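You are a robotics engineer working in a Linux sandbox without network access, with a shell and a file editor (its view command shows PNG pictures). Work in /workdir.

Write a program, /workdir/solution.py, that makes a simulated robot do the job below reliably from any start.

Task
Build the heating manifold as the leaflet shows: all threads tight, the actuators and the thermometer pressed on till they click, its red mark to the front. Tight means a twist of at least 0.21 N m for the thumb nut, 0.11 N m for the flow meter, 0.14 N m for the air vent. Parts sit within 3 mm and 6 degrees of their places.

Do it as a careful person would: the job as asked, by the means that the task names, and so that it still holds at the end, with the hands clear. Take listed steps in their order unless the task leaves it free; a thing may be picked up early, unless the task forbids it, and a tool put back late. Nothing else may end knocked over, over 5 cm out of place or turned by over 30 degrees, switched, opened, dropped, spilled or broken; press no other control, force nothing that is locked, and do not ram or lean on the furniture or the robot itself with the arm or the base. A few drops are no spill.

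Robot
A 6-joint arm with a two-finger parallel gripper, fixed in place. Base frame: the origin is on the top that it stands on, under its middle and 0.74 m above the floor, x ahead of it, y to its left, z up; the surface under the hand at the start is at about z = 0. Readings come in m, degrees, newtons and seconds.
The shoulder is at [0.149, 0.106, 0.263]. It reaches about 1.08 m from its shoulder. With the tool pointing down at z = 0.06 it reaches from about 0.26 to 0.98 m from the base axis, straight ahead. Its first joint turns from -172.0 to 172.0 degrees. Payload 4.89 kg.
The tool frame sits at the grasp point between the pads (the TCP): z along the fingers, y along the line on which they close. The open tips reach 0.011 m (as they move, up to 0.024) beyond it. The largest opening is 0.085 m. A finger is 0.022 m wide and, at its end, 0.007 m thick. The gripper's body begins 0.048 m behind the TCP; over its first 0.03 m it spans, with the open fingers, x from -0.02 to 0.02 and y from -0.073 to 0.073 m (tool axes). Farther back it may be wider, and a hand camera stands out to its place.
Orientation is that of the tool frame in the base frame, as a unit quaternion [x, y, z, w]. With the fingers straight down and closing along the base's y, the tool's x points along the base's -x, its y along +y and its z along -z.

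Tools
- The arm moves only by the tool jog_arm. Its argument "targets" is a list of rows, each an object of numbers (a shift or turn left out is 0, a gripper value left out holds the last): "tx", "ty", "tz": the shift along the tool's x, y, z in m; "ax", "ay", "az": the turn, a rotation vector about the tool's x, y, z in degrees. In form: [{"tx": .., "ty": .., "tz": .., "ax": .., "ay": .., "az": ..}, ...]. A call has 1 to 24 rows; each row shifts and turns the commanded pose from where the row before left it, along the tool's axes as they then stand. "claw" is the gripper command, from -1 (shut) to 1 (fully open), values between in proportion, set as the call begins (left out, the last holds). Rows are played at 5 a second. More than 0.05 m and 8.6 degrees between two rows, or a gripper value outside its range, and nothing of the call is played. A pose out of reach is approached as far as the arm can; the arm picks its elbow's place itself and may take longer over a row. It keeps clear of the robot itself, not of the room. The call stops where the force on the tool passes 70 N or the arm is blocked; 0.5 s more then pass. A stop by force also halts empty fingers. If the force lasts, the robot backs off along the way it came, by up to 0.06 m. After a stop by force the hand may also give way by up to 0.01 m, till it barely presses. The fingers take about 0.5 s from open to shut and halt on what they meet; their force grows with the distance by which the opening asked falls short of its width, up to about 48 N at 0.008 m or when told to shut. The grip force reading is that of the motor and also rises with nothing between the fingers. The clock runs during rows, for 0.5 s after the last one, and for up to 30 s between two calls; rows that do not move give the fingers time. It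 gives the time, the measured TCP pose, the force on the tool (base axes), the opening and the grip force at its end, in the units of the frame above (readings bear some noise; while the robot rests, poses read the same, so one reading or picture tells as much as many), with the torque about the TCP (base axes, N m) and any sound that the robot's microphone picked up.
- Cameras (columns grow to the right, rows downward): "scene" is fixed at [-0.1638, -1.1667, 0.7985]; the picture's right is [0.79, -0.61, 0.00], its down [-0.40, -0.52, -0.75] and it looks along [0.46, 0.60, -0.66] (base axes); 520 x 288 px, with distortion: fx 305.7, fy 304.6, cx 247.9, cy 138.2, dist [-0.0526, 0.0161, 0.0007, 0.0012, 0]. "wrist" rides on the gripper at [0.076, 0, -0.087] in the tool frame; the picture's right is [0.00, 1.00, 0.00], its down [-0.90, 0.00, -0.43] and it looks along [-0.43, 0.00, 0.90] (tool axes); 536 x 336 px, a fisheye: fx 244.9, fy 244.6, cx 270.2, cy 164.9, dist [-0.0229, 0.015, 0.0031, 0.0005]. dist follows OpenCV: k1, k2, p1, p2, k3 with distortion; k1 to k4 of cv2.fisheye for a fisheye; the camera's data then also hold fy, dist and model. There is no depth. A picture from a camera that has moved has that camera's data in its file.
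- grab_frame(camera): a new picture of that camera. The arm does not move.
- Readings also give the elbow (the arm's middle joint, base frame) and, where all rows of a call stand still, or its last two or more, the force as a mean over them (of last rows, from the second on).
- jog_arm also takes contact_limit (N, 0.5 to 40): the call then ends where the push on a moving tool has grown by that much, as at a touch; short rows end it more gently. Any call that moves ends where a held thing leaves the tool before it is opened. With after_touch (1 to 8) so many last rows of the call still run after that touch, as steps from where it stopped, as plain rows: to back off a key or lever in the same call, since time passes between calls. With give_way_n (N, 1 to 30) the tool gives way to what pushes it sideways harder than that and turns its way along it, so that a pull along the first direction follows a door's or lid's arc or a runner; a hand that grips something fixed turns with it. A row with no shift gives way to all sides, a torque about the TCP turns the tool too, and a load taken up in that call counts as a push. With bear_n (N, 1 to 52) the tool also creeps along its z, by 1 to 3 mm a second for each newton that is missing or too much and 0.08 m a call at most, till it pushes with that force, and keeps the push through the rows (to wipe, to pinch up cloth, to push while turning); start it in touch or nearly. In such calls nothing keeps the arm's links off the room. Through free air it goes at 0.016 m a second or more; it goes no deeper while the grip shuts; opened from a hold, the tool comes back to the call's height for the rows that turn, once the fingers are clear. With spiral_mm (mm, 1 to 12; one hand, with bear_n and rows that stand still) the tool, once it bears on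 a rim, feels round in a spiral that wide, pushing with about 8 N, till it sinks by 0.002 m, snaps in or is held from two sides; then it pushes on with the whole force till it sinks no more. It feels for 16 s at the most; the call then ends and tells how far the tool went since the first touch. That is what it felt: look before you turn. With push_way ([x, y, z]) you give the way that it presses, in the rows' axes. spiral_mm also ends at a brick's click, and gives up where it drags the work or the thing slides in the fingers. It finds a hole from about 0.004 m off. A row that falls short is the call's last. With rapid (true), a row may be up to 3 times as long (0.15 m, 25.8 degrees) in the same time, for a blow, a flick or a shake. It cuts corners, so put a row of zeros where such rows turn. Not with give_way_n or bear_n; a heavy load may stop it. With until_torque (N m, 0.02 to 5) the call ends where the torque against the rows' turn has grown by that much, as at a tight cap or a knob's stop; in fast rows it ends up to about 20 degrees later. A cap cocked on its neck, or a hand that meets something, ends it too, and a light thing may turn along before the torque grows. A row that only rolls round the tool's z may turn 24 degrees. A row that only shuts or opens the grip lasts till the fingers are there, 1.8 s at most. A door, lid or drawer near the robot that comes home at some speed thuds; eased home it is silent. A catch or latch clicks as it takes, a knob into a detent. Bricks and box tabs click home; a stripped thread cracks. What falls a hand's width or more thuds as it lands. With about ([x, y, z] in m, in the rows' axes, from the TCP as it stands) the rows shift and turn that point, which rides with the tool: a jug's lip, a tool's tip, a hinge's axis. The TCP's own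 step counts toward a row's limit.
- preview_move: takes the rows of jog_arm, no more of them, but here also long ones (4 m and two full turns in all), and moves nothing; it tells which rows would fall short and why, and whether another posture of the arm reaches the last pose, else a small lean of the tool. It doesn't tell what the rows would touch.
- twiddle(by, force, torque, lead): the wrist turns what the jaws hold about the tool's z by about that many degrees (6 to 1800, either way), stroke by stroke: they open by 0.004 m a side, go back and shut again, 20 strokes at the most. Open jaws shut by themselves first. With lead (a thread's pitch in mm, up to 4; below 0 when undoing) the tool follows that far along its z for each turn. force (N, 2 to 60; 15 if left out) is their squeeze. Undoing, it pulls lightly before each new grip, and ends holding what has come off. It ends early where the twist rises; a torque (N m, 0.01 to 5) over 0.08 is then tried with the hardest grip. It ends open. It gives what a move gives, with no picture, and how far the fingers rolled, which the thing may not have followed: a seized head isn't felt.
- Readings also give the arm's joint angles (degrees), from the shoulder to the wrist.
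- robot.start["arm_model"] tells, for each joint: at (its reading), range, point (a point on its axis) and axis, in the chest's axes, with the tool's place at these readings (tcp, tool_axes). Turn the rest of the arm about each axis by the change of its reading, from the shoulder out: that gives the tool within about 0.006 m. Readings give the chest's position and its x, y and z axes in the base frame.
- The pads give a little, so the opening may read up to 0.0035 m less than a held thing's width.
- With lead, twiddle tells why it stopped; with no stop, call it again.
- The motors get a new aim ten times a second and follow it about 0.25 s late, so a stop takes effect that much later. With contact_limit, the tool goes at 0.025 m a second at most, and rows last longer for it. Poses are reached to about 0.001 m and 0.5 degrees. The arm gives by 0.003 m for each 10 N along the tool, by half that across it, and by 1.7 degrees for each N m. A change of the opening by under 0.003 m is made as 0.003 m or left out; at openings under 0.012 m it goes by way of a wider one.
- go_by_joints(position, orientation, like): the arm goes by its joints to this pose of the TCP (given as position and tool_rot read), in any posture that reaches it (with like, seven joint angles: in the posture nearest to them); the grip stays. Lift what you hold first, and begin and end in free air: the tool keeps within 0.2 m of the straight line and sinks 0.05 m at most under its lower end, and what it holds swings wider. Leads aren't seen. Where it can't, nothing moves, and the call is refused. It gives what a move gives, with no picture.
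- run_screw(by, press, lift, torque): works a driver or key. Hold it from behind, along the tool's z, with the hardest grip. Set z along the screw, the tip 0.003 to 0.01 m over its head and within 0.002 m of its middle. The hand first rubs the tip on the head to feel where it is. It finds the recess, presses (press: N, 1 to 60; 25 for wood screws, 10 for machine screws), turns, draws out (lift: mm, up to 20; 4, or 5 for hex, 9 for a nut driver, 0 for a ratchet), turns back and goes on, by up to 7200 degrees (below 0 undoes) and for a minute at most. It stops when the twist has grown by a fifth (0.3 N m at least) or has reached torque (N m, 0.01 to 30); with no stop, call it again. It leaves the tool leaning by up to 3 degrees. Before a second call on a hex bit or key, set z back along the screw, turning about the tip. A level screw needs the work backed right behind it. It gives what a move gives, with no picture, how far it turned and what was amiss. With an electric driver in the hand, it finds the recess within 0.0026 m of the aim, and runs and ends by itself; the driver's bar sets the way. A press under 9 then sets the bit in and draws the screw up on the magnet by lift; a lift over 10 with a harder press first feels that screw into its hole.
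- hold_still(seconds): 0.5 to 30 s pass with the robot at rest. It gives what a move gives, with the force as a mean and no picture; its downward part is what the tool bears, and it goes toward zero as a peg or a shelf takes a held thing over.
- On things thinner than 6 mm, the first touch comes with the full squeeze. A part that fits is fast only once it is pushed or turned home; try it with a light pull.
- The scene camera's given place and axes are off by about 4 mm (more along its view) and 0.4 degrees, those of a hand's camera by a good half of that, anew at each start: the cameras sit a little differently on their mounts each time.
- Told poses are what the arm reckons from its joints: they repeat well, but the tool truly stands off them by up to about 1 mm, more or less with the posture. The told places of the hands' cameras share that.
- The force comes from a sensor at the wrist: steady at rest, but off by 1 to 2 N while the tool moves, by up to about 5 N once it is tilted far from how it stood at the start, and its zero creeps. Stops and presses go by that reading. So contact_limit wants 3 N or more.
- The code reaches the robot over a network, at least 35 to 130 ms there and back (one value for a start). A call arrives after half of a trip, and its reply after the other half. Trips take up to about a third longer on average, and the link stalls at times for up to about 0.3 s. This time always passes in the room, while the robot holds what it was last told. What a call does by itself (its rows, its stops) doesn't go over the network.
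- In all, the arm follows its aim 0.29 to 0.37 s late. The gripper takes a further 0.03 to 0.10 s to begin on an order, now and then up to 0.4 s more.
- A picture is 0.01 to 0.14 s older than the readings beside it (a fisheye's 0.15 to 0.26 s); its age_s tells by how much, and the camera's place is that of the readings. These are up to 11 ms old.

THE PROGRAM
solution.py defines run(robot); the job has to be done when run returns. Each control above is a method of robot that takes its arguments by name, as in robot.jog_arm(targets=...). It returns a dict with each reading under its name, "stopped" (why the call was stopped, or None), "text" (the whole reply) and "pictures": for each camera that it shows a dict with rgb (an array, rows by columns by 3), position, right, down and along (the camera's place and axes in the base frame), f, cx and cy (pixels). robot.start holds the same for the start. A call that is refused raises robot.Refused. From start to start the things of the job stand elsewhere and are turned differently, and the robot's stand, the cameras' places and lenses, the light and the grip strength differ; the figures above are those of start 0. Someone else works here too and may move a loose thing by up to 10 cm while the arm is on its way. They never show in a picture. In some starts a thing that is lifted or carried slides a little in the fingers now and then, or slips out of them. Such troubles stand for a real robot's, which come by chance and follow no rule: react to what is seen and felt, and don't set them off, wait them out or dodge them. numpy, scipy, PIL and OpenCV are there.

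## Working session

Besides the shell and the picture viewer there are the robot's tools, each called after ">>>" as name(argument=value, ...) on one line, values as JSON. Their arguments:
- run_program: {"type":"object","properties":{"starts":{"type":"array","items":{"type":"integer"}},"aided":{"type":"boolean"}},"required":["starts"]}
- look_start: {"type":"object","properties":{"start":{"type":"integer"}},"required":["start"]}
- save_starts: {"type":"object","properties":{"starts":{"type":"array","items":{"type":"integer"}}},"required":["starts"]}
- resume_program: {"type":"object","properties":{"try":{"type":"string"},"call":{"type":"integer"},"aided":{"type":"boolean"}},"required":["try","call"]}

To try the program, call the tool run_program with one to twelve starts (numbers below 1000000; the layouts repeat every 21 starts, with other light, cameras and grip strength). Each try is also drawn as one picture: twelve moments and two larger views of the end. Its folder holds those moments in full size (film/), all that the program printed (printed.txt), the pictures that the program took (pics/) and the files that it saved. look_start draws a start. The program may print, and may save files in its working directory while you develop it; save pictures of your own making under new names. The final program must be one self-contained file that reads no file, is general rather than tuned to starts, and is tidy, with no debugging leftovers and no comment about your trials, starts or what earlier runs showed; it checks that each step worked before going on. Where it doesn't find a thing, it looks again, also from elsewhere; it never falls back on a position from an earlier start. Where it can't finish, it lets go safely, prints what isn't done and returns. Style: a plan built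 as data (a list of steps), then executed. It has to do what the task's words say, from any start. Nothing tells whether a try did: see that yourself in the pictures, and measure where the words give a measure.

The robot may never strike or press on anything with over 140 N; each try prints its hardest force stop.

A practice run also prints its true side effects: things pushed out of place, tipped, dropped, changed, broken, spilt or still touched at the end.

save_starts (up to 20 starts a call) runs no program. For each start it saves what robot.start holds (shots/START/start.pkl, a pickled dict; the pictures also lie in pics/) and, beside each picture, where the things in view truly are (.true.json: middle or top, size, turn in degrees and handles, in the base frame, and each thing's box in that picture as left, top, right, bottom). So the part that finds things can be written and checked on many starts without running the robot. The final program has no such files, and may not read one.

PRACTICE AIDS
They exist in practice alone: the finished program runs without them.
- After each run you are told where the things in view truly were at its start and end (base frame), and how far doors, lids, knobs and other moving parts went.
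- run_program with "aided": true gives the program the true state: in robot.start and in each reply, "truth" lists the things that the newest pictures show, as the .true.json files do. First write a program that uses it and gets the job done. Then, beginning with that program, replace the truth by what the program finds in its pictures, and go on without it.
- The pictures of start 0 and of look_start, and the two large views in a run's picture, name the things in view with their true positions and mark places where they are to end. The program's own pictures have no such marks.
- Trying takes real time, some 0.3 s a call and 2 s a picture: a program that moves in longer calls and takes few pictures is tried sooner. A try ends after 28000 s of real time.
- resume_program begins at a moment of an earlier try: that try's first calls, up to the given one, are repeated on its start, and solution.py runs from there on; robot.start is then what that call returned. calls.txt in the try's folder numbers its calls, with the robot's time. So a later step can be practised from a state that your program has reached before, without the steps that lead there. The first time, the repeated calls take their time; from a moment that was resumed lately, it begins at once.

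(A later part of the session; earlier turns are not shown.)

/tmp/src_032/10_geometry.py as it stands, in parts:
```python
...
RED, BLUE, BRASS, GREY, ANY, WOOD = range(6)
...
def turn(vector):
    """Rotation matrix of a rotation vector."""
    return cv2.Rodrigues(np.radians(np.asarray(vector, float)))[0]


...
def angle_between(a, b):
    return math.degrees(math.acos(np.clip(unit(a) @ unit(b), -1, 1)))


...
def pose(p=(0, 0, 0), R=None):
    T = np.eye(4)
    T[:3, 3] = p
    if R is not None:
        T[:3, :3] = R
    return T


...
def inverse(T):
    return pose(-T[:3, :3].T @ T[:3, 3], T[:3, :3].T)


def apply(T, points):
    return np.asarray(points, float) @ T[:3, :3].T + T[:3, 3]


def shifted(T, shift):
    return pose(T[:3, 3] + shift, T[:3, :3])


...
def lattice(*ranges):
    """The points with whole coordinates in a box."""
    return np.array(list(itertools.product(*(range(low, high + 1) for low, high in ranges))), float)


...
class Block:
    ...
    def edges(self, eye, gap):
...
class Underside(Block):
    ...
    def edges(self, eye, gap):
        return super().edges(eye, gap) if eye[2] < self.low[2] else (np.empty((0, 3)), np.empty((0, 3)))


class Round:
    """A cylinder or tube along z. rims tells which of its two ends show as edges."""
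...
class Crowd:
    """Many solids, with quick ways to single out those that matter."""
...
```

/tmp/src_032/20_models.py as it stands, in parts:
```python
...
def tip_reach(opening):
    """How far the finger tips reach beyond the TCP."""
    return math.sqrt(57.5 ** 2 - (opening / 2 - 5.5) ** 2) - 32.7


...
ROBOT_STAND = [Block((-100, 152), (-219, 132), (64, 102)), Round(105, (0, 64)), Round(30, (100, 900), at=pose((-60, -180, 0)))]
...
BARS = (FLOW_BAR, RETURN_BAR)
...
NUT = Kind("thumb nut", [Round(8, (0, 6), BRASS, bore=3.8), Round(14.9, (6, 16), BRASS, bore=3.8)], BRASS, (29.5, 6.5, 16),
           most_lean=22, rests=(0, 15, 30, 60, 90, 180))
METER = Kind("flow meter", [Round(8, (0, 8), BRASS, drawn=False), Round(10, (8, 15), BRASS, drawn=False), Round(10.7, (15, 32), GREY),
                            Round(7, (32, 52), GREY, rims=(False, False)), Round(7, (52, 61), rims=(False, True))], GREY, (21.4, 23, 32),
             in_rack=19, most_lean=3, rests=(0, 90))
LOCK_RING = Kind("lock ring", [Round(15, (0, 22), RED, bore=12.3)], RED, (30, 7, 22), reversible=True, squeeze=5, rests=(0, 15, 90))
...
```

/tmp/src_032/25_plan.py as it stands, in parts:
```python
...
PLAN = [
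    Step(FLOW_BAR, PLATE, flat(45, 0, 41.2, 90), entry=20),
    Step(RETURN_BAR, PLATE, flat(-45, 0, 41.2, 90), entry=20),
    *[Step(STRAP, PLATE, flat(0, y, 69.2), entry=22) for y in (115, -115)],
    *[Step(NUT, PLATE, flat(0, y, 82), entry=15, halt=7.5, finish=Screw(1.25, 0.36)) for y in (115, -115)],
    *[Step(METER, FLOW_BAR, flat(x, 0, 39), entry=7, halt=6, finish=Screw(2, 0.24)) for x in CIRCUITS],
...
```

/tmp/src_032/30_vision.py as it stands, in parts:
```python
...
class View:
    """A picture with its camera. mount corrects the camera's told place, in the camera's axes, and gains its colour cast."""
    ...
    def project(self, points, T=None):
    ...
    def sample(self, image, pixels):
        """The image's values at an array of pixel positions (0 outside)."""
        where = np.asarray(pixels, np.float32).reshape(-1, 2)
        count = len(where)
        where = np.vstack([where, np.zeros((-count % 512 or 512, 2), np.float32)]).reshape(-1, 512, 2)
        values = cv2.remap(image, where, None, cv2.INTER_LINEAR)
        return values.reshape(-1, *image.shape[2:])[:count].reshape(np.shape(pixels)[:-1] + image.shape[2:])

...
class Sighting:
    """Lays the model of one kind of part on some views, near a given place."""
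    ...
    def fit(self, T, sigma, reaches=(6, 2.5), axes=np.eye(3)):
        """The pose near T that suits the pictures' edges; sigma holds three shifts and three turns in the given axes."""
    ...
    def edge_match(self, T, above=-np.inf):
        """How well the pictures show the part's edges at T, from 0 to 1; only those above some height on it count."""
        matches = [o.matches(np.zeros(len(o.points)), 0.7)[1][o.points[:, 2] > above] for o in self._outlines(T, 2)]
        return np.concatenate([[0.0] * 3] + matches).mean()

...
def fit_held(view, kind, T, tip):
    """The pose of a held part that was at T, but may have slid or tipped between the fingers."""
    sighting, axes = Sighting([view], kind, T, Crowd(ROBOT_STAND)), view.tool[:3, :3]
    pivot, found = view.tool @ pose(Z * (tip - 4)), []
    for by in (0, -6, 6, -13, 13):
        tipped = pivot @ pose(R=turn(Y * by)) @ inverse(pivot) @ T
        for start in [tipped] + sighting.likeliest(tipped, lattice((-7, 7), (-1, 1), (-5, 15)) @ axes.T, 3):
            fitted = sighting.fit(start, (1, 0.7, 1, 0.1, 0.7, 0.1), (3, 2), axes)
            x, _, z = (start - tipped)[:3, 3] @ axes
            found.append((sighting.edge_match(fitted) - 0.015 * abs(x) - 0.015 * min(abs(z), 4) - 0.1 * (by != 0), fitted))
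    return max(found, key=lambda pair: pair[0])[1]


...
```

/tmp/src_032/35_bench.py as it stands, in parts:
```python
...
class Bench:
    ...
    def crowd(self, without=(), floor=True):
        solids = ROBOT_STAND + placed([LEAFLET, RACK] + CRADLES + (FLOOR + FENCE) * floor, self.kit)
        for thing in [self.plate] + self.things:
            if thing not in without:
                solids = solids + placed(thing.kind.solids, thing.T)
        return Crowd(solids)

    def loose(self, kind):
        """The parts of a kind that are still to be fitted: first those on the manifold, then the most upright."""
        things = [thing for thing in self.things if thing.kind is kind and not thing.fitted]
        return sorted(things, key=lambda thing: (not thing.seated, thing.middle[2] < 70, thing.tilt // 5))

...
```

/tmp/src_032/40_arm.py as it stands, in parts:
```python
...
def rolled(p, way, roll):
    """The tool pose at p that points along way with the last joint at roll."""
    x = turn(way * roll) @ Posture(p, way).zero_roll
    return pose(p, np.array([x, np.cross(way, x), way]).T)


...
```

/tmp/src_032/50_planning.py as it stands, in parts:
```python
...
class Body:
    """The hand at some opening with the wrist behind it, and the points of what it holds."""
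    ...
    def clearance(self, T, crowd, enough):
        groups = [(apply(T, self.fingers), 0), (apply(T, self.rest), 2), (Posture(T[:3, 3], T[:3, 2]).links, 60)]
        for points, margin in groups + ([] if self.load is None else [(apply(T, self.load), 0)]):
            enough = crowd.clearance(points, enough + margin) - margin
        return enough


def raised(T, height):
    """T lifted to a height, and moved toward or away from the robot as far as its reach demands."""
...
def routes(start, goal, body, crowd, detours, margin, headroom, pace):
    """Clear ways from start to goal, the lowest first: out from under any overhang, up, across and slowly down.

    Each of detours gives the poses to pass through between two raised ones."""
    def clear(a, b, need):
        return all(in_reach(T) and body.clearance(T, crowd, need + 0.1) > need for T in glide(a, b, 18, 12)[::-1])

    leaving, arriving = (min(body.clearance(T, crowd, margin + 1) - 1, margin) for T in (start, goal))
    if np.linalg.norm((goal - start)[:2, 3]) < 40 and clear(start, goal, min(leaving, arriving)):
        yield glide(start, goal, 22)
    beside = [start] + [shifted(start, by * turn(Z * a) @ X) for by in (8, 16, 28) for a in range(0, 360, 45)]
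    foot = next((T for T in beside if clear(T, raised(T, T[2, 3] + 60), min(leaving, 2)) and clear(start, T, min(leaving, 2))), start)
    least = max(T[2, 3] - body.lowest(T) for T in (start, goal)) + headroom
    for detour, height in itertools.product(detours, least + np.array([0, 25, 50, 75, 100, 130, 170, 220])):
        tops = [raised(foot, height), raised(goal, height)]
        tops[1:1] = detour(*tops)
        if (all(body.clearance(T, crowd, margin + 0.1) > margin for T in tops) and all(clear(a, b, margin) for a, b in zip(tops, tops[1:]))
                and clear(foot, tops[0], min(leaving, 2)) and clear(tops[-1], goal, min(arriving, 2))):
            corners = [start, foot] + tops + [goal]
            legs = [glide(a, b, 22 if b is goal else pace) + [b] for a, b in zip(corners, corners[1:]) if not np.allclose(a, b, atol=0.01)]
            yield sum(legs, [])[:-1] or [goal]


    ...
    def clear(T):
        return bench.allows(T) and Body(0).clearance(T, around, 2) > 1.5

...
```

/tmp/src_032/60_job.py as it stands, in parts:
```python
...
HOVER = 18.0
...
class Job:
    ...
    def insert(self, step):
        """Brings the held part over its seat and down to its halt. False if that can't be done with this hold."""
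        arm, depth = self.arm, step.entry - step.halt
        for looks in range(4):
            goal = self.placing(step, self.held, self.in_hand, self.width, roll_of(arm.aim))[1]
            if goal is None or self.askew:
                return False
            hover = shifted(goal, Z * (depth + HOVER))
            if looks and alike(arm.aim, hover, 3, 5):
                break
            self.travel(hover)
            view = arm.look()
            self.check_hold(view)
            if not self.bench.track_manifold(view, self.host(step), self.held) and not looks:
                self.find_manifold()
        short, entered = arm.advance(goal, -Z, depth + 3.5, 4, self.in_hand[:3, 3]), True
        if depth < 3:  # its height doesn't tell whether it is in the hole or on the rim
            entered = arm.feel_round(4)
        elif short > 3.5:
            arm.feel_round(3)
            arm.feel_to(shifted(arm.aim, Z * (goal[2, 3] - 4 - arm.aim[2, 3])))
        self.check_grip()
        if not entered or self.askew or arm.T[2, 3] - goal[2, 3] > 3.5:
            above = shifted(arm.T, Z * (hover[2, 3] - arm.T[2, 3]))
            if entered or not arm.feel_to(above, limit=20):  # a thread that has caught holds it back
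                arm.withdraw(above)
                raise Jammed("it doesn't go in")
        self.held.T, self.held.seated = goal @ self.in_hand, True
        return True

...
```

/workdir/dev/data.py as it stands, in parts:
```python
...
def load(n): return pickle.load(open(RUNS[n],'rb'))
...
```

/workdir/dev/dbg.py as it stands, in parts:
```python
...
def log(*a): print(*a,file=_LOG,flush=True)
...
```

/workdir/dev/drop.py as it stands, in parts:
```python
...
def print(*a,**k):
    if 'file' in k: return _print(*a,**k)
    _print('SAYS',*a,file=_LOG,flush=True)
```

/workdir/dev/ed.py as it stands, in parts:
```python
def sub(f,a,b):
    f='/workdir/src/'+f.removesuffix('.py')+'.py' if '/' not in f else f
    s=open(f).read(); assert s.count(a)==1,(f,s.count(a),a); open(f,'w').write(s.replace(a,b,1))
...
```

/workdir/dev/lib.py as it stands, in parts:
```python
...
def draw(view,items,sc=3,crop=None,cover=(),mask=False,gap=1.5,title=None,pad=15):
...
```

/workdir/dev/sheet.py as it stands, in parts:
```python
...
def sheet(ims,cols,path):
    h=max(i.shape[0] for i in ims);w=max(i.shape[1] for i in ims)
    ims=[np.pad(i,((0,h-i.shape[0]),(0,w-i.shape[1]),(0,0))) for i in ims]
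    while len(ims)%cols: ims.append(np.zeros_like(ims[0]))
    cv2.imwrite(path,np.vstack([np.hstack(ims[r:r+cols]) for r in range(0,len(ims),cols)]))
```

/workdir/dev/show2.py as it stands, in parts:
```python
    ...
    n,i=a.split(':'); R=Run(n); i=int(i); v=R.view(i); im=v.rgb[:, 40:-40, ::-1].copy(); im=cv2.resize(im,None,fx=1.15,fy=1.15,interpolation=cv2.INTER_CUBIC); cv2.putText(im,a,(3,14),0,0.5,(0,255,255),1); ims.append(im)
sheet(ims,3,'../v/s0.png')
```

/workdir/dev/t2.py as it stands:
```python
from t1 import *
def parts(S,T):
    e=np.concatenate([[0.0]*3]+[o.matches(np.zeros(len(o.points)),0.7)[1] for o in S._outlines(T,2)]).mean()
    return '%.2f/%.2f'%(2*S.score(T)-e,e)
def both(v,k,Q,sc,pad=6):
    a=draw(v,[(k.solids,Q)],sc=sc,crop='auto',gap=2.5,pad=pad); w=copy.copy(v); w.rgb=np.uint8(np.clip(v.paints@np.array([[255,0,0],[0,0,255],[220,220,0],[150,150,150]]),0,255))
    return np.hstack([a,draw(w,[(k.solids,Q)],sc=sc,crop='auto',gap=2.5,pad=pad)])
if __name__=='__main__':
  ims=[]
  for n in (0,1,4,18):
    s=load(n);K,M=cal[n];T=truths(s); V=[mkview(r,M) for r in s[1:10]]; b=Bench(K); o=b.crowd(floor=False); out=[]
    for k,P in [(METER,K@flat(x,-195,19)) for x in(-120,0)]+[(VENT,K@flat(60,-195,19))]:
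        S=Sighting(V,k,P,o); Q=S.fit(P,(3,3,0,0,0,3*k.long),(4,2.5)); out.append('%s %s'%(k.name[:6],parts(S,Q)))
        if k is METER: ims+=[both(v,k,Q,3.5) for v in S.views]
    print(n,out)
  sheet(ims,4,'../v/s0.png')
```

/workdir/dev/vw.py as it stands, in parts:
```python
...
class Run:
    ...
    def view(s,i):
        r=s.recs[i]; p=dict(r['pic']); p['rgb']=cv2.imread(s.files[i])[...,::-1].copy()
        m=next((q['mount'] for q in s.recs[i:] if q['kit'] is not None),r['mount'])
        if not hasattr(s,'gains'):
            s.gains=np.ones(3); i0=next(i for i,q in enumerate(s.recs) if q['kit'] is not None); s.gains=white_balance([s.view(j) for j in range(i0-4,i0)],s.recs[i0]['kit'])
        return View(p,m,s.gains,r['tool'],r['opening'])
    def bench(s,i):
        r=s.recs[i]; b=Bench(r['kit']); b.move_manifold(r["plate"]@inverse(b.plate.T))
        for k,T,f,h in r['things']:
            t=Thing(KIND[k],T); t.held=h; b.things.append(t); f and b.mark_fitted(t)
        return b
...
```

```bash
cd /workdir/dev; grep -l fit_held *.py; cat t16.py 2>/dev/null | head -40; grep -n "def draw" -A22 data.py lib.py base.py | head -40; sed -n '/^class Round/,/^class Crowd/p' ../src/10_geometry.py
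```

```text
mock.py
t11.py
x_spiral.py
from vw import *
def runs():
    for d in sorted(glob.glob('/workdir/runs/0[12]*/views.pkl')):
        n=d.split('/')[-2]
        if n[:3] not in ('016','019','023','025'): continue
        try: R=Run(n)
        except Exception: continue
        i=next((i for i,r in enumerate(R.recs) if r.get('step')==0),None)
        if i: yield n,R,i
def sharp(v,th,k):
    e=np.sqrt((v.slopes[0]**2+v.slopes[1]**2).sum(-1)); return np.clip(cv2.dilate(e,np.ones((k,k)))/th-0.5,0,1)[...,None]
if __name__=='__main__':
  res={}
  for n,R,i in list(runs())[int(sys.argv[1])::2]:
    b=R.bench(i); small=[t for t in b.things if not t.kind.long]
    if n=='025_start27': small.append(Thing(ADAPTER,pose((101,-565,0))))
    b.things=[t for t in b.things if t.kind.long]; i0=next(k for k,r in enumerate(R.recs) if r['who'].startswith('survey')); views=[R.view(k) for k in range(i0-4,i0+5)]
    others=b.crowd(floor=False); weights=[unexplained(v,others.solids,v.looks_on(TABLE,b.kit)) for v in views]; P=[v.paints for v in views]
    pts=np.array([t.middle for t in small])
    for name,th,k,levels in (('old',0,0,(20,45)),('low',0,0,(8,20,45)),('s.04/7',.04,7,(8,20,45)),('s.06/9',.06,9,(8,20,45)),('s.04/11',.04,11,(8,20,45)),('s.025/7',.025,7,(8,20,45))):
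        for v,p in zip(views,P): v.paints=p*sharp(v,th,k) if th else p
        charts=[Chart(views,weights,b.kit,((-425,357),(-605,625)),z,4) for z in levels]
        for paint in (RED,BRASS,GREY):
            pl=np.array([T[:3,3] for T in charts[0].best(np.vstack([c.spots(paint) for c in charts]),200)]); d=np.linalg.norm((pl[:,None]-pts)[...,:2],axis=-1); false=d.min(1)>30
            for j,t in enumerate(small):
                if t.kind.paint==paint:
                    hit=np.flatnonzero(d[:,j]<20); res.setdefault(name,[]).append((t.kind.name,int(false[:hit[0]].sum()) if len(hit) else 999,n))
  pickle.dump(res,open('/tmp/res%s.pkl'%sys.argv[1],'wb'))
lib.py:10:def draw(view,items,sc=3,crop=None,cover=(),mask=False,gap=1.5,title=None,pad=15):
lib.py-11-    im=view.rgb[...,::-1].copy()
lib.py-12-    if mask: im[view.usable==0]=im[view.usable==0]//2+np.uint8([80,0,0])
lib.py-13-    im=cv2.resize(im,None,fx=sc,fy=sc,interpolation=cv2.INTER_CUBIC); allp=[]
lib.py-14-    for solids,T in items:
lib.py-15-        o=Outline(view,solids,T,2,gap,cover); w=o.matches(np.zeros(len(o.points)),0.7)[1]; allp.append(o.pixels)
lib.py-16-        for p,k in zip(o.pixels,w): cv2.circle(im,tuple(np.round((p+.5)*sc-.5).astype(int)),1,(0,255,0) if k>0.4 else (255,0,255),-1)
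lib.py-17-    if crop=='auto':
lib.py-18-        a=np.vstack(allp) if allp else []
lib.py-19-        if len(a)==0: return np.zeros((10,10,3),np.uint8)
lib.py-20-        lo=np.maximum(a.min(0)-pad,0).astype(int);hi=(a.max(0)+pad).astype(int); crop=(lo[1],hi[1],lo[0],hi[0])
lib.py-21-    if crop: im=im[int(crop[0]*sc):int(crop[1]*sc),int(crop[2]*sc):int(crop[3]*sc)].copy()
lib.py-22-    if title: cv2.putText(im,title,(3,14),0,0.5,(0,255,255),1)
lib.py-23-    return im
lib.py-24-def fitdims(views,model,P,free,sig=2.0,gap=1.5,cams=0.3,rounds=((5,(2.5,2,1.5)),(3,(1.5,1,1)),(2,(0.8,0.7,0.6))),mount=False,verbose=True):
lib.py-25-    """model(P)-> solids in base frame"""
lib.py-26-    P=dict(P);n=len(free);I=np.eye(4)
lib.py-27-    def pts(solids,v):
lib.py-28-        return [apply(s.at,s.edges(apply(inverse(s.at),v.eye),g)[0]) for s,g in solids]
lib.py-29-    for reach,widths in rounds:
lib.py-30-        S=model(P); outs=[Outline(v,S,I,reach,gap) for v in views]
lib.py-31-        # per-parameter displacement of samples, with counts held fixed
lib.py-32-        import builtins
class Round:
    """A cylinder or tube along z. rims tells which of its two ends show as edges."""

    def __init__(self, radius, zs, paint=ANY, bore=0.0, rims=(True, True), drawn=True, at=None):
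        self.radius, self.bore, self.zs = radius, bore, zs
        self.low, self.high = np.array([-radius, -radius, zs[0]]), np.array([radius, radius, zs[1]])
        self.paint, self.rims, self.drawn = paint, rims, drawn
        self.at = np.eye(4) if at is None else at

    def distance(self, points):
        side = np.hypot(points[..., 0], points[..., 1]) - self.radius
        end = np.maximum(self.zs[0] - points[..., 2], points[..., 2] - self.zs[1])
        return np.hypot(np.maximum(side, 0), np.maximum(end, 0)) + np.minimum(np.maximum(side, end), 0)

    def entry(self, eye, rays, shrink):
        a = rays[:, 0] ** 2 + rays[:, 1] ** 2 + 1e-12
        middle = -(rays[:, :2] @ eye[:2]) / a
        miss = eye[:2] @ eye[:2] - a * middle ** 2
        near, far = slab(eye[2], rays[:, 2], self.zs[0] + shrink, self.zs[1] - shrink)
        half = np.sqrt(np.maximum((self.radius - shrink) ** 2 - miss, 0) / a)
        near, far = np.maximum(near, middle - half), np.minimum(far, middle + half)
        if self.bore and shrink >= 0:
            half = np.sqrt(np.maximum((self.bore + shrink) ** 2 - miss, 0) / a)
            near = np.where(np.abs(near - middle) < half, middle + half, near)
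        return np.where((near < far) & (far > 0), near, np.inf)

    def edges(self, eye, gap):
        points, tangents = [np.empty((0, 3))], [np.empty((0, 3))]
        for z, shows in zip(self.zs, self.rims):
            for radius in (self.radius, self.bore):
                if shows and radius:
                    a = spread(0, 2 * np.pi, min(gap / radius, 0.4))
                    points.append(np.c_[radius * np.cos(a), radius * np.sin(a), np.full(len(a), z)])
                    tangents.append(np.c_[-np.sin(a), np.cos(a), 0 * a])
        off = math.hypot(eye[0], eye[1])
        if off > self.radius + 1 and self.zs[1] - self.zs[0] > 2.5:
            zs = spread(*self.zs, gap)
            for side in (-1, 1):
                a = math.atan2(eye[1], eye[0]) + side * math.acos(self.radius / off)
                points.append(np.c_[np.tile([self.radius * math.cos(a), self.radius * math.sin(a)], (len(zs), 1)), zs])
                tangents.append(np.tile(Z, (len(zs), 1)))
        return np.vstack(points), np.vstack(tangents)

    def skin(self, gap):
        a = spread(0, 2 * np.pi, min(gap / self.radius, 0.5))
        zs = np.linspace(*self.zs, max(2, math.ceil((self.zs[1] - self.zs[0]) / gap) + 1))
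        return np.vstack([np.c_[self.radius * np.cos(a), self.radius * np.sin(a), np.full(len(a), z)] for z in zs])


def placed(solids, T, drawn=True):
    """Copies of the solids, carried along by T."""
    out = [copy.copy(solid) for solid in solids]
    for solid in out:
        solid.at, solid.drawn = T @ solid.at, solid.drawn and drawn
    return out


def skin_of(solids, gap):
    return np.vstack([apply(solid.at, solid.skin(gap)) for solid in solids])


def first_hit(solids, eye, rays, shrink=0.0):
    """For each ray, how far off the first solid is and its index (-1 for none)."""
    depth, index = np.full(len(rays), np.inf), np.full(len(rays), -1)
    for k, solid in enumerate(solids):
        R = solid.at[:3, :3]
        t = solid.entry((eye - solid.at[:3, 3]) @ R, rays @ R, shrink)
        index[t < depth] = k
        depth = np.minimum(depth, t)
    return depth, index


class Crowd:
```

```bash
cd /workdir/dev; export OMP_NUM_THREADS=1 OPENBLAS_NUM_THREADS=1; cat t11.py | head -30; cat > e.py <<'E'
from vw import *
data=[]
for d in sorted(glob.glob('/workdir/runs/0[23]*/views.pkl')):
    n=d.split('/')[-2]
    if n[:3] not in ('025','027','029','031','032'): continue
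    try: R=Run(n)
    except Exception as e: continue
    for i,r in enumerate(R.recs):
        if r['who']=='insert' and r['in_hand'] is not None:
            v=R.view(i); k=PLAN[r['step']].kind
            first=R.recs[i-1]['who']!='insert'
            if not first and n!='032_start99': continue
            tr=[t for t in r['truth'] if t['name']==k.name]; c=apply(r['tool']@r['in_hand'],k.middle)
            t=min(tr,key=lambda t:np.linalg.norm(np.array(t['centre'])*1000-c)) if tr else None
            if t is not None and np.linalg.norm(np.array(t['centre'])*1000-c)>25: t=None
            p=dict(r['pic']); p['rgb']=v.rgb
            data.append(dict(name=n,i=i,kind=k.name,pic=p,mount=inverse(v.told)@v.T,gains=R.gains,tool=r['tool'],opening=r['opening'],in_hand=r['in_hand'],truth=t))
pickle.dump(data,open('/tmp/held.pkl','wb')); print(Counter((d['kind'],d['truth'] is not None) for d in data))
E
time python e.py
```

```text
# in-hand regression
from t10 import *
stats={}; t0=time.time()
for n in sys.argv[1:]:
    R=Run(n); out=[]
    for i,r in enumerate(R.recs):
        if r['who']!='insert' or R.recs[i-1]['who']=='insert': continue
        k=PLAN[r['step']].kind; v=R.view(i); T0=r['tool']@r['in_hand']; T=fit_held(v,k,T0,tip_reach(r['opening'])); e,tilt=truth_of(r,k,T)
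        m=(inverse(r['tool'])@(T-T0))[:3,3]; S=Sighting([v],k,T,Crowd(ROBOT_STAND))
        if e is not None:
            e=e@r['tool'][:3,:3]; stats.setdefault(k.name,[]).append(np.r_[e,S.edge_match(T)])
        if (e is None and np.linalg.norm(m)>1.5) or e is not None and (np.linalg.norm(e[:2])>1.3 or abs(tilt-angle_between(T[:3,2],Z))>2.5): out.append('%d %s %.2f moved %s err %s t%.0f/%s'%(i,k.name[:6],S.edge_match(T),np.round(m,1),e if e is None else np.round(e,1),angle_between(T[:3,2],Z),tilt))
    print(n,' | '.join(out))
print('\n'.join('%s %s %s'%(k[:6],np.round(np.median(v,0),2),np.round(np.std(v,0),2)) for k,v in stats.items()),'%.0f s'%(time.time()-t0))
Counter({('lock ring', True): 85, ('adapter ring', True): 78, ('flow meter', False): 71, ('thumb nut', True): 59, ('flow meter', True): 59, ('valve actuator', False): 56, ('clamp strap', True): 55, ('valve actuator', True): 44, ('air vent', False): 38, ('thermometer', False): 36, ('flow bar', True): 31, ('return bar', True): 30, ('lock ring', False): 30, ('adapter ring', False): 30, ('clamp strap', False): 24, ('thumb nut', False): 24, ('flow bar', False): 12, ('return bar', False): 12})
real	0m40.220s
user	0m35.814s
sys	0m2.802s
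```

```bash
cd /workdir/dev; export OMP_NUM_THREADS=1 OPENBLAS_NUM_THREADS=1; cat > t31.py <<'E'
from vw import *
D=pickle.load(open('/tmp/held.pkl','rb'))
def vw(d): return View(d['pic'],d['mount'],d['gains'],d['tool'],d['opening'])
E
cat > e.py <<'E'
from t31 import *
ims=[]; heat={}
M=[d for d in D if d['kind']=='flow meter' and d['truth']]
rs=np.arange(4,12.1,0.5); zs=np.arange(0,66,1.0); H=np.zeros((len(zs),len(rs))); acc=0;n=0
for d in M[::2]:
    v=vw(d); T=d['tool']@d['in_hand']; T=shifted(T,np.array(d['truth']['centre'])*1000-apply(T,METER.middle))
    T2=fit_held(v,METER,d['tool']@d['in_hand'],tip_reach(21.4)); e=((T2-T)[:3,3])@d['tool'][:3,:3]
    if np.abs(e).max()>2.5: print(d['name'],e.round(1)); continue
    heat.setdefault('e',[]).append(e)
    # rectify on the plane through the axis, facing the camera
    Tt=d['tool']@pose((inverse(d['tool'])@T2)[:3,3],turn(Y*180))
    g=np.mgrid[-30:110:0.2,-25:25:0.2]; P=apply(Tt,np.dstack([g[0]*0,g[1],g[0]])); acc=acc+v.sample(v.rgb,v.project(P)).astype(float); n+=1
print(np.mean(heat['e'],0),np.std(heat['e'],0))
im=np.uint8((acc/n/255)**0.6*255)[...,::-1]; im=cv2.resize(im,None,fx=1.4,fy=1.4); im2=im.copy()
eye=apply(inverse(Tt),v.eye); print(eye)
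for s in METER.solids:
    p,_=s.edges(eye,1.0); q=eye+(p-eye)*(eye[0]/(eye[0]-p[:,0]))[:,None]
    for a in q: cv2.circle(im2,(int((a[1]+25)*7),int((a[2]+30)*7)),1,(0,255,0) if s.drawn else (255,0,255),-1)
for z in range(-30,110,10): cv2.putText(im,str(z),(0,(z+30)*7),0,0.4,(0,255,255),1)
cv2.imwrite('../v/s0.png',np.hstack([im,im2]))
E
time python e.py
```

```text
031_start86 [ 3.5 -0.  10.1]
[-0.51546182 -0.10249595  0.6796487 ] [0.63618593 0.44235982 0.47424285]
[-77.44593871   0.15770715 133.24915682]
real	0m6.787s
user	0m6.314s
sys	0m0.447s
```

View /workdir/v/s0.png

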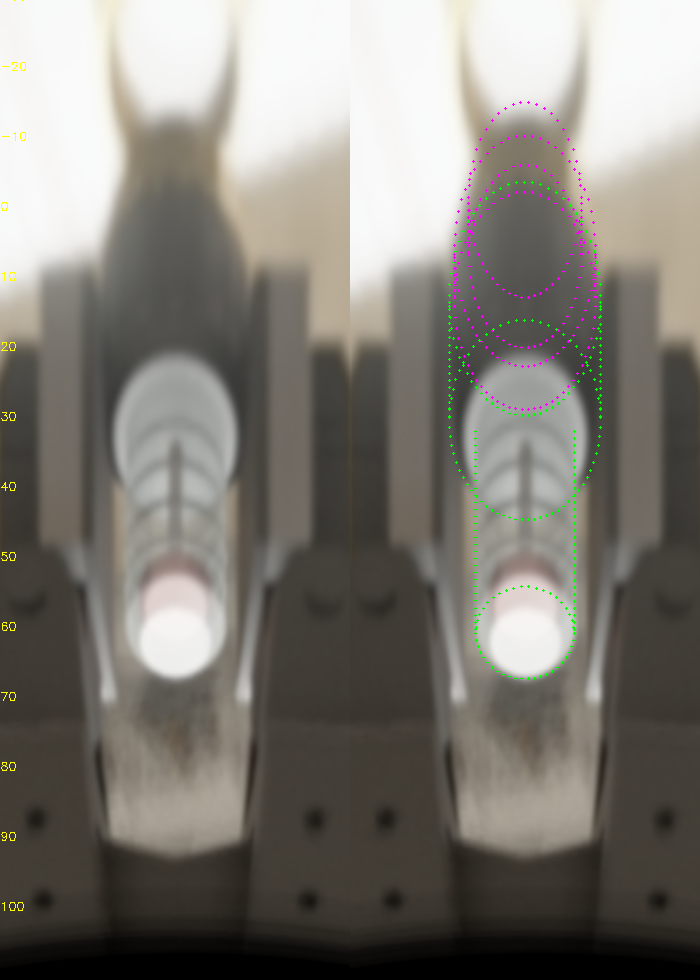

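```bash
cd /workdir/dev; export OMP_NUM_THREADS=1 OPENBLAS_NUM_THREADS=1; cat >> t31.py <<'E'
if __name__=='__main__':
  kinds=sys.argv[1].split(',') ; step=int(sys.argv[2])
  for k in WANT:
    if kinds!=['all'] and not any(q in k.name for q in kinds): continue
    M=[d for d in D if d['kind']==k.name and d['name']!='032_start99'][::step]; bad=Counter(); errs=[]; n=0; em=[]
    for d in M:
        v=vw(d); A=d['tool'][:3,:3]; T0=d['tool']@d['in_hand']; tip=tip_reach(d['opening']); F=fit_held(v,k,T0,tip)
        if np.linalg.norm((F-T0)[:3,3])>2.5: continue
        n+=1; em.append(Sighting([v],k,F,Crowd(ROBOT_STAND)).edge_match(F))
        if d['truth'] and k not in BARS: errs.append((apply(F,k.middle)-np.array(d['truth']['centre'])*1000)@A)
        for dx,dz in ((8.5,0),(-8.5,0),(4,0),(-4,0),(0,8),(3,6),(-3,6)):
            G=fit_held(v,k,shifted(F,-A@(dx,0,dz)),tip); e=(G-F)[:3,3]@A
            if abs(e[0])>2: bad[dx,dz]+=1
    print(k.name,n,'edge %.2f'%np.mean(em),dict(bad),errs and (np.median(errs,0).round(1),np.std(errs,0).round(1)),flush=True)
  for d in D:
    if d['kind']=='flow meter' and (d['name']=='032_start99' or d['name']=='031_start86'):
        v=vw(d); T0=d['tool']@pose((0,0,47.7),d['in_hand'][:3,:3]); F=fit_held(v,METER,T0,tip_reach(21.4)); print(d['name'],d['i'],(inverse(d['tool'])@F)[:3,3].round(1),round(angle_between(F[:3,2],-d['tool'][:3,2])),end=' | ')
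E
cd ..; python - <<'E'
import sys; sys.path.insert(0,'dev')
from ed import *
sub('src/20_models.py','''                            Round(7, (32, 52), GREY, rims=(False, False)), Round(7, (52, 61), rims=(False, True))], GREY, (21.4, 23, 32),
''','''                            Round(8.7, (32, 33), GREY, rims=(False, True)), Round(7, (33, 52), GREY, rims=(False, False)),
                            Round(7, (52, 57), rims=(False, False)), Round(5.2, (57, 62), rims=(False, True))], GREY, (21.4, 23, 32),
''')
sub('src/30_vision.py','lattice((-7, 7), (-1, 1), (-5, 15))','lattice((-9, 9), (-1, 1), (-5, 15))')
E
cd dev; (SRC=/tmp/src_032 python t31.py all 6 > /tmp/a.txt 2>&1 &  python t31.py all 6 > /tmp/b.txt 2>&1; wait); cat /tmp/a.txt; echo; echo; cat /tmp/b.txt
```

```text
flow bar 7 edge 0.59 {(8.5, 0): 6} []
return bar 5 edge 0.58 {(8.5, 0): 3, (-8.5, 0): 2} []
clamp strap 12 edge 0.67 {(-3, 6): 2, (-8.5, 0): 4, (-4, 0): 2} (array([-0.4, -0.2, -0.3]), array([0.5, 0.5, 0.3]))
thumb nut 13 edge 0.57 {(-3, 6): 6} (array([-0.4, -0.1,  0.2]), array([0.5, 0.6, 0.8]))
flow meter 20 edge 0.57 {(8.5, 0): 10, (-8.5, 0): 6, (4, 0): 2, (-4, 0): 2, (-3, 6): 7} (array([-0.3,  0. ,  0.3]), array([0.4, 0.3, 0.3]))
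lock ring 18 edge 0.64 {(-3, 6): 1} (array([-0. ,  0.2, -0.2]), array([0.6, 0.4, 0.5]))
air vent 7 edge 0.57 {} []
thermometer 6 edge 0.76 {} []
adapter ring 18 edge 0.50 {(-8.5, 0): 1, (-3, 6): 3, (8.5, 0): 2, (3, 6): 1} (array([-0.1, -0. ,  0.3]), array([0.7, 0.7, 0.4]))
valve actuator 16 edge 0.65 {} (array([0. , 0.1, 0.2]), array([0.4, 0.6, 0.6]))
031_start86 82 [-1.9  0.  48.5] 1 | 031_start86 100 [-1.4  0.3 41.6] 0 | 032_start99 42 [-2.9  1.2 57.7] 0 | 032_start99 43 [-2.   1.5 55.7] 0 | 032_start99 48 [-1.   1.3 48.6] 0 | 032_start99 52 [-4.8  1.1 49.6] 0 | 032_start99 53 [-2.7  1.3 50.7] 1 | 032_start99 54 [-0.1  1.  50.3] 0 | 032_start99 55 [ 0.7  1.2 48.5] 0 | 

flow bar 7 edge 0.59 {(8.5, 0): 1} []
return bar 5 edge 0.58 {(8.5, 0): 1} []
clamp strap 12 edge 0.67 {(-3, 6): 2, (-4, 0): 2, (-8.5, 0): 1} (array([-0.4, -0.2, -0.3]), array([0.5, 0.5, 0.3]))
thumb nut 13 edge 0.57 {(-3, 6): 6} (array([-0.4, -0.1,  0.2]), array([0.5, 0.6, 0.8]))
flow meter 20 edge 0.58 {(-3, 6): 6} (array([-0.5,  0. , -0.6]), array([0.3, 0.3, 0.3]))
lock ring 18 edge 0.64 {(-3, 6): 1} (array([-0. ,  0.2, -0.2]), array([0.6, 0.4, 0.5]))
air vent 7 edge 0.57 {} []
thermometer 6 edge 0.76 {} []
adapter ring 18 edge 0.50 {(-3, 6): 3, (8.5, 0): 1, (3, 6): 1} (array([-0.1, -0. ,  0.3]), array([0.7, 0.7, 0.4]))
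valve actuator 16 edge 0.65 {} (array([0. , 0.1, 0.2]), array([0.4, 0.6, 0.6]))
031_start86 82 [-1.2  0.  47.2] 0 | 031_start86 100 [-1.2  0.1 41.5] 1 | 032_start99 42 [ 5.2 -0.1 49.5] 0 | 032_start99 43 [ 6.2  0.1 47.8] 0 | 032_start99 48 [-0.1  1.2 46.7] 0 | 032_start99 52 [-0.4  1.3 47.4] 0 | 032_start99 53 [-0.9  1.3 47.2] 1 | 032_start99 54 [ 1.  1. 48.] 1 | 032_start99 55 [ 0.9  1.2 47.5] 1 | 
```

```bash
cd /workdir/dev; export OMP_NUM_THREADS=1 OPENBLAS_NUM_THREADS=1; cat > e.py <<'E'
from t31 import *
ims=[]
for d in D:
    if d['kind']=='flow meter' and d['name']=='032_start99' and d['i'] in (42,43,48,52):
        v=vw(d); T0=d['tool']@pose((0,0,47.7),d['in_hand'][:3,:3]); F=fit_held(v,METER,T0,tip_reach(21.4)); S=Sighting([v],METER,F,Crowd(ROBOT_STAND))
        print(d['i'],(inverse(d['tool'])@F)[:3,3].round(1),round(S.edge_match(F),2))
        if d['i']<44:
          for x in (6,7,8,9,10):
            for z in (46,48,50):
                G=S.fit(d['tool']@pose((x,1.2,z),d['in_hand'][:3,:3]),(1, 0.7, 1, 0.1, 0.7, 0.1), (3, 2), d['tool'][:3,:3]); print('   ',(inverse(d['tool'])@G)[:3,3].round(1),round(S.edge_match(G),2),end='')
            print()
        ims.append(draw(v,[(METER.solids,F)],sc=4,crop=(140,270,225,315),gap=1.5))
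sheet(ims,4,'../v/s0.png')
E
python e.py
```

```text
42 [ 5.2 -0.1 49.5] 0.41
    [ 6.2  1.4 46.6] 0.49    [ 5.8  1.3 47.6] 0.48    [ 5.3  1.2 49.8] 0.33
    [ 6.5  1.4 46.3] 0.47    [ 6.   1.3 47.4] 0.46    [ 7.8  1.3 50.2] 0.39
    [ 7.   1.4 45.9] 0.45    [ 8.6  1.3 48.6] 0.38    [ 8.1  1.3 49.9] 0.39
    [ 9.5  1.5 45.8] 0.33    [ 8.9  1.3 48.3] 0.37    [ 8.3  1.3 49.7] 0.4
    [ 9.6  1.4 46.7] 0.37    [ 9.1  1.3 47.8] 0.37    [ 9.5  1.5 50. ] 0.31
43 [ 6.2  0.1 47.8] 0.47
    [ 6.5  1.4 46.2] 0.52    [ 5.9  1.3 47.2] 0.51    [ 5.1  1.2 50.8] 0.33
    [ 6.6  1.4 46. ] 0.51    [ 6.3  1.3 48. ] 0.33    [ 7.4  1.4 50.1] 0.38
    [ 6.9  1.3 45.7] 0.49    [ 8.3  1.5 48.4] 0.39    [ 8.1  1.3 49.7] 0.39
    [ 9.4  1.5 46.2] 0.34    [ 8.9  1.4 48. ] 0.38    [ 8.9  1.  50. ] 0.32
    [ 9.6  1.4 46.4] 0.36    [ 9.8  1.  48. ] 0.32    [ 8.9  1.3 50.1] 0.34
48 [-0.1  1.2 46.7] 0.57
52 [-0.4  1.3 47.4] 0.52
```

View /workdir/v/s0.png

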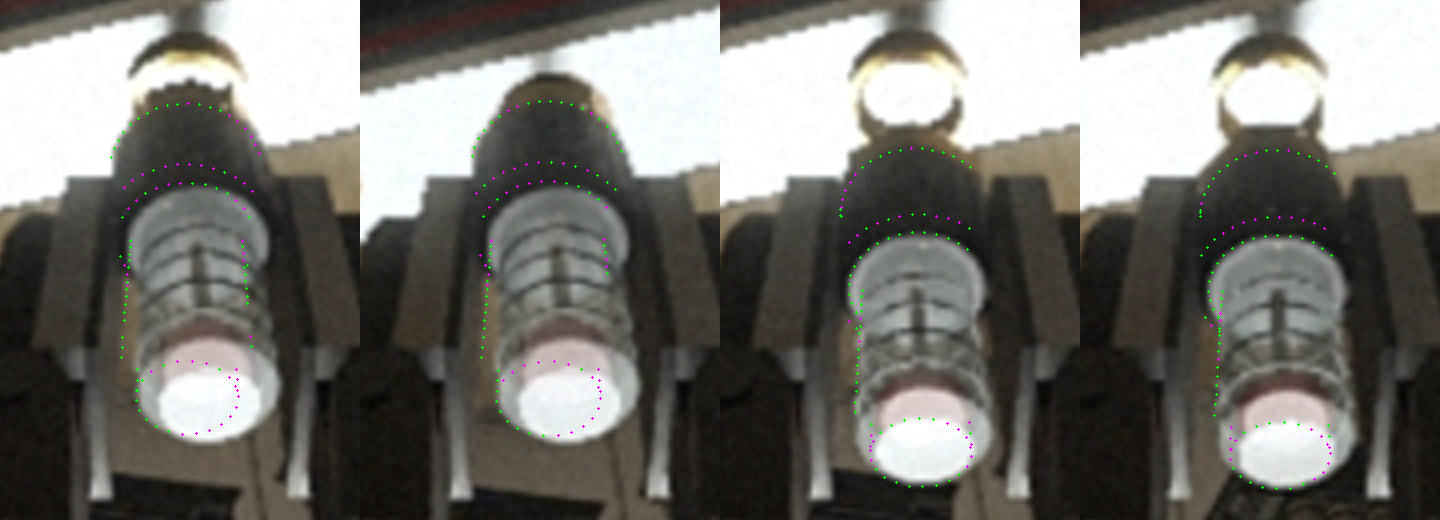

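```bash
cd /workdir; export OMP_NUM_THREADS=1 OPENBLAS_NUM_THREADS=1; rm -rf /tmp/sa /tmp/sb; cp -r src /tmp/sa; cp -r src /tmp/sb
sed -i 's/lattice((-9, 9), (-1, 1), (-5, 15)) @ axes.T, 3)/lattice((-9, 9), (-2, 2), (-5, 15)) @ axes.T, 4)/' /tmp/sa/30_vision.py /tmp/sb/30_vision.py
sed -i 's/Round(7, (52, 57), rims=(False, False)), Round(5.2, (57, 62), rims=(False, True))/Round(7, (52, 59), rims=(False, True)), Round(5.2, (59, 62), rims=(False, True))/' /tmp/sb/20_models.py
cd dev; (SRC=/tmp/sa python t31.py "flow m" 4 > /tmp/a.txt 2>&1 &  SRC=/tmp/sb python t31.py "flow m" 4 > /tmp/b.txt 2>&1; wait); cat /tmp/a.txt; echo; echo; cat /tmp/b.txt; echo; cat t30.py; cat t29.py | head -40
```

```text
flow meter 31 edge 0.58 {(-3, 6): 8, (3, 6): 1, (8.5, 0): 1} (array([-0.3,  0. , -0.2]), array([0.8, 0.6, 0.4]))
031_start86 82 [-1.2  0.  47.2] 0 | 031_start86 100 [-1.2  0.1 41.5] 1 | 032_start99 42 [ 6.1  0.2 47.9] 0 | 032_start99 43 [ 6.1  1.7 46.6] 0 | 032_start99 48 [-0.1  1.2 46.7] 0 | 032_start99 52 [-0.4  1.3 47.4] 0 | 032_start99 53 [-0.9  1.3 47.2] 1 | 032_start99 54 [ 1.  1. 48.] 1 | 032_start99 55 [ 0.9  1.2 47.5] 1 | 

flow meter 31 edge 0.60 {(-8.5, 0): 1, (-3, 6): 1} (array([-0.2,  0. , -0.5]), array([0.8, 0.7, 0.4]))
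031_start86 82 [-1.1  0.  47.1] 0 | 031_start86 100 [-1.2  0.1 41.5] 1 | 032_start99 42 [ 5.5  1.9 48.1] 0 | 032_start99 43 [ 6.3  1.7 46.5] 0 | 032_start99 48 [-0.   1.3 46.6] 0 | 032_start99 52 [ 0.2  1.8 46.5] 0 | 032_start99 53 [-0.1  1.8 46. ] 0 | 032_start99 54 [ 0.9  1.  48.2] 1 | 032_start99 55 [ 1.   1.2 47.5] 1 | 
# first surveys replayed
from vw import *
import glob, multiprocessing as mp
def one(d):
    name=d.split('/')[-1]
    try: R=Run(name)
    except (AssertionError,FileNotFoundError): return None
    i0=next(i for i,q in enumerate(R.recs) if q['kit'] is not None); ii=list(range(i0-4,i0+5)); b=Bench(R.recs[i0]['kit']); t0=time.process_time()
    b.search([R.view(i) for i in ii],PARTS); tr=[t for i in range(i0-4,len(R.recs)) if i<i0+5 for t in R.recs[i]['truth']]; out=[]
    for th in b.things:
        mid=apply(th.T,(10,0,17)) if th.kind in BARS else th.middle; c=[t for t in tr if t['name']==th.kind.name]
        if not c: continue
        t=min(c,key=lambda t:np.linalg.norm(np.array(t['centre'])*1000-mid)); dd=np.linalg.norm(np.array(t['centre'])*1000-mid); e=abs(t['tilt']-th.tilt)
        if th.kind.reversible: e=min(e,abs(180-t['tilt']-th.tilt))
        if 8<dd<30 or dd<30 and e>20 or dd>=30 and th.score<0.72: out.append('%s %.2f %s d%.0f t%.0f/%d'%(th.kind.name[:6],th.score,np.round(apply(inverse(b.kit),mid)).astype(int),dd,th.tilt,t['tilt']))
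    return '%s %.0fs %s %s'%(name,time.process_time()-t0,[k.name for k in b.missing(PARTS).elements()],' | '.join(out))
if __name__=='__main__':
    D=sorted(sum((glob.glob('/workdir/runs/%s_*'%a) for a in sys.argv[1:]),[]))
    with mp.Pool(2) as p:
        for o in p.imap(one,D):
            if o: print(o,flush=True)
# benchmark: refresh of tumbled bars, replayed on the recorded approach views
from vw import *
import glob, multiprocessing as mp
def cases():
    out=[]
    for d in sorted(glob.glob('/workdir/runs/02[5-9]_*')+glob.glob('/workdir/runs/03*')):
        if not os.path.exists(d+'/views.pkl'): continue
        recs=pickle.load(open(d+'/views.pkl','rb')); seen=[]
        for i,r in enumerate(recs):
            if r['step'] not in (0,1) or r['in_hand'] is not None or not r['who'].endswith(('fetch>approach','approach>look_at')): continue
            kind=PLAN[r['step']].kind; t=[t for t in r['truth'] if t['name']==kind.name]; T=[T for n,T,f,h in r['things'] if n==kind.name]
            if not t or not T or Bench(r['kit']).in_cradle(T[0]): continue
            t=t[0]; c=np.array(t['centre'])*1000; ii=[i]
            while recs[ii[0]-1]['who'].endswith(('fetch>approach','approach>look_at')) and any(np.linalg.norm(np.array(u['centre'])*1000-c)<2 for u in recs[ii[0]-1]['truth']): ii.insert(0,ii[0]-1)
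            if sum(np.linalg.norm(c-s)<3 for s in seen)<4: seen.append(c); out.append((d.split('/')[-1],ii,c,t['tilt']))
    return out
def one(c):
    name,ii,mid,tilt=c
    try: R=Run(name)
    except AssertionError: return None
    b=R.bench(ii[0]); th=b.loose(PLAN[R.recs[ii[0]]['step']].kind)[0]; t0=time.process_time(); d0=np.linalg.norm(apply(th.T,(10,0,16.9))-mid); t1=th.tilt
    V=[R.view(i) for i in ii]; ok=b.refresh(th,V)
    d=np.linalg.norm(apply(th.T,(10,0,16.9))-mid); good=ok and d<8 and abs(th.tilt-tilt)<8
    return good,len(ii),'%s %s t%d (was d%.0f t%.0f): %s %.2f d%.0f t%.0f'%(name.replace('start',''),ii,tilt,d0,t1,ok,th.score,d,th.tilt),time.process_time()-t0
if __name__=='__main__':
    with mp.Pool(2) as p: out=[o for o in p.map(one,cases(),1) if o]
    print(Counter((min(o[1],2),bool(o[0])) for o in out),'cpu %.1f'%np.mean([o[3] for o in out]))
    for o in out:
        if not o[0]: print(o[2])
```

```bash
cd /workdir; export OMP_NUM_THREADS=1 OPENBLAS_NUM_THREADS=1; cp /tmp/sb/20_models.py /tmp/sb/30_vision.py src/; python - <<'E'
import sys; sys.path.insert(0,'dev')
from ed import *
sub('src/50_planning.py','''    leaving, arriving = (min(''','''    def way_up(T):
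        return clear(T, raised(T, T[2, 3] + 60), min(leaving, 2)) and body.clearance(raised(T, 300), crowd, margin + 0.1) > margin

    leaving, arriving = (min(''')
sub('src/50_planning.py','''    foot = next((T for T in beside if clear(T, raised(T, T[2, 3] + 60), min(leaving, 2)) and clear(start, T, min(leaving, 2))), start)
''','''    foot = next((T for T in beside if way_up(T) and clear(start, T, min(leaving, 2))), start)
''')
sub('src/60_job.py','''        if not entered or self.askew or arm.T[2, 3] - goal[2, 3] > 3.5:
''','''        if not entered or self.askew or not -4.5 < arm.T[2, 3] - goal[2, 3] < 3.5:
''')
E
cd dev; cat > e.py <<'E'
from vw import *
R=Run('032_start109'); b=R.bench(len(R.recs)-1); K=b.kit
nut=min(b.loose(NUT),key=lambda t:t.T[2,3]); nut.T=K@pose((227,355,12),turn(Y*30))
for lean in (58,62):
  for hd in (-126,-121,-118.5,-116):
    way=turn(Z*hd)@turn(Y*(180-lean))@Z
    T=rolled(apply(K,(250.2,397.5,44.6)),way,-140)
    body=Body(18.5); crowd=b.crowd(); goal=rolled(apply(K,(200,330,180)),-Z,-60)
    det=[directly, functools.partial(by_way_of, apply(K, -40 * X))]
    rs=[list(routes(T,goal,body,crowd,det,m,70,46)) for m in (15,5)]
    print(lean,hd,way.round(2),round(body.clearance(T,crowd,50),1),[len(r) for r in rs],[(r[0][0]-T)[:3,3].round() for r in rs if r])
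E
python e.py; cd ..; python - <<'E'
# how far from the goal height do insertions end?  (tool z at the end of insert against hover - depth - HOVER)
import glob,re,collections,numpy as np
depth={'flow bar':20,'return bar':20,'clamp strap':22,'thumb nut':7.5,'flow meter':1,'lock ring':65,'air vent':1,'thermometer':1,'adapter ring':15,'valve actuator':9}
res=collections.defaultdict(list)
for f in sorted(glob.glob('runs/0[23][0-9]_*/log.txt')):
    if f[5:8] not in ('025','027','029','032'): continue
    kind=None; hover=last=None; hz=[]
    for l in open(f):
        if l.startswith('STEP'): kind=' '.join(l.split()[2:-2]); hover=last=None
        m=re.match(r' #\d+ t\d+ (\S+) \[(.*?)\]',l)
        if not m: continue
        z=float(m[2].split(',')[2])
        if m[1].startswith('insert>travel'): hover=z; last=None
        elif m[1].startswith(('insert>advance','insert>feel')): last=z
        elif hover and last:
            res[kind].append((round(last-(hover-depth[kind]-18),1),f[5:-8],m[1].split('>')[0])); hover=last=None
for k,v in res.items():
    a=np.array([x[0] for x in v]); print(k,len(v),np.percentile(a,[0,5,50,95,100]),[x for x in v if x[0]<-3.2][:8])
E
```

```text
58 -126 [-0.5  -0.69 -0.53] -11.4 [14, 14] [array([-28.,   0.,   0.]), array([-20.,  20.,   0.])]
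58 -121 [-0.44 -0.73 -0.53] 3.9 [14, 14] [array([-11.,  11.,   0.]), array([-6.,  6.,  0.])]
58 -118.5 [-0.4  -0.75 -0.53] 11.7 [14, 14] [array([-6.,  6.,  0.]), array([ 0.,  0., 27.])]
58 -116 [-0.37 -0.76 -0.53] 13.6 [14, 14] [array([ 0.,  0., 27.]), array([ 0.,  0., 27.])]
62 -126 [-0.52 -0.71 -0.47] -17.1 [0, 14] [array([-28.,   0.,   0.])]
62 -121 [-0.45 -0.76 -0.47] -0.4 [14, 14] [array([-16.,   0.,   0.]), array([-6.,  6.,  0.])]
62 -118.5 [-0.42 -0.78 -0.47] 7.7 [14, 14] [array([-8.,  0.,  0.]), array([ 0.,  0., 27.])]
62 -116 [-0.39 -0.79 -0.47] 12.8 [14, 14] [array([ 0.,  0., 27.]), array([ 0.,  0., 27.])]
flow bar 36 [-1.6   -1.5    0.1    2.325  4.1  ] []
return bar 36 [-2.2   -1.675  0.4    2.3    5.3  ] []
clamp strap 69 [-3.3  -1.7   0.4   2.46  3.2 ] [(-3.3, '029_start69', 'let_go')]
thumb nut 72 [-2.7   -1.39   0.4    2.735 12.2  ] []
flow meter 115 [-5.9  -1.83 -0.4  14.4  16.9 ] [(-5.9, '032_start99', 'screw')]
lock ring 99 [-1.8  -1.11  1.1   2.71  3.3 ] []
air vent 35 [-2.2  -1.8  -0.5   5.34 14.9 ] []
thermometer 33 [-7.9  -7.62 -5.3  -1.1  -0.3 ] [(-6.6, '025_start23', 'press'), (-5.7, '025_start25', 'press'), (-6.5, '025_start26', 'press'), (-7.4, '025_start27', 'press'), (-5.5, '025_start30', 'press'), (-7.5, '025_start33', 'press'), (-5.1, '029_start61', 'press'), (-4.4, '029_start64', 'press')]
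adapter ring 96 [-2.    -0.525  0.9    2.4    4.9  ] []
valve actuator 90 [-3.1   -1.955 -0.3    1.1    3.8  ] []
```

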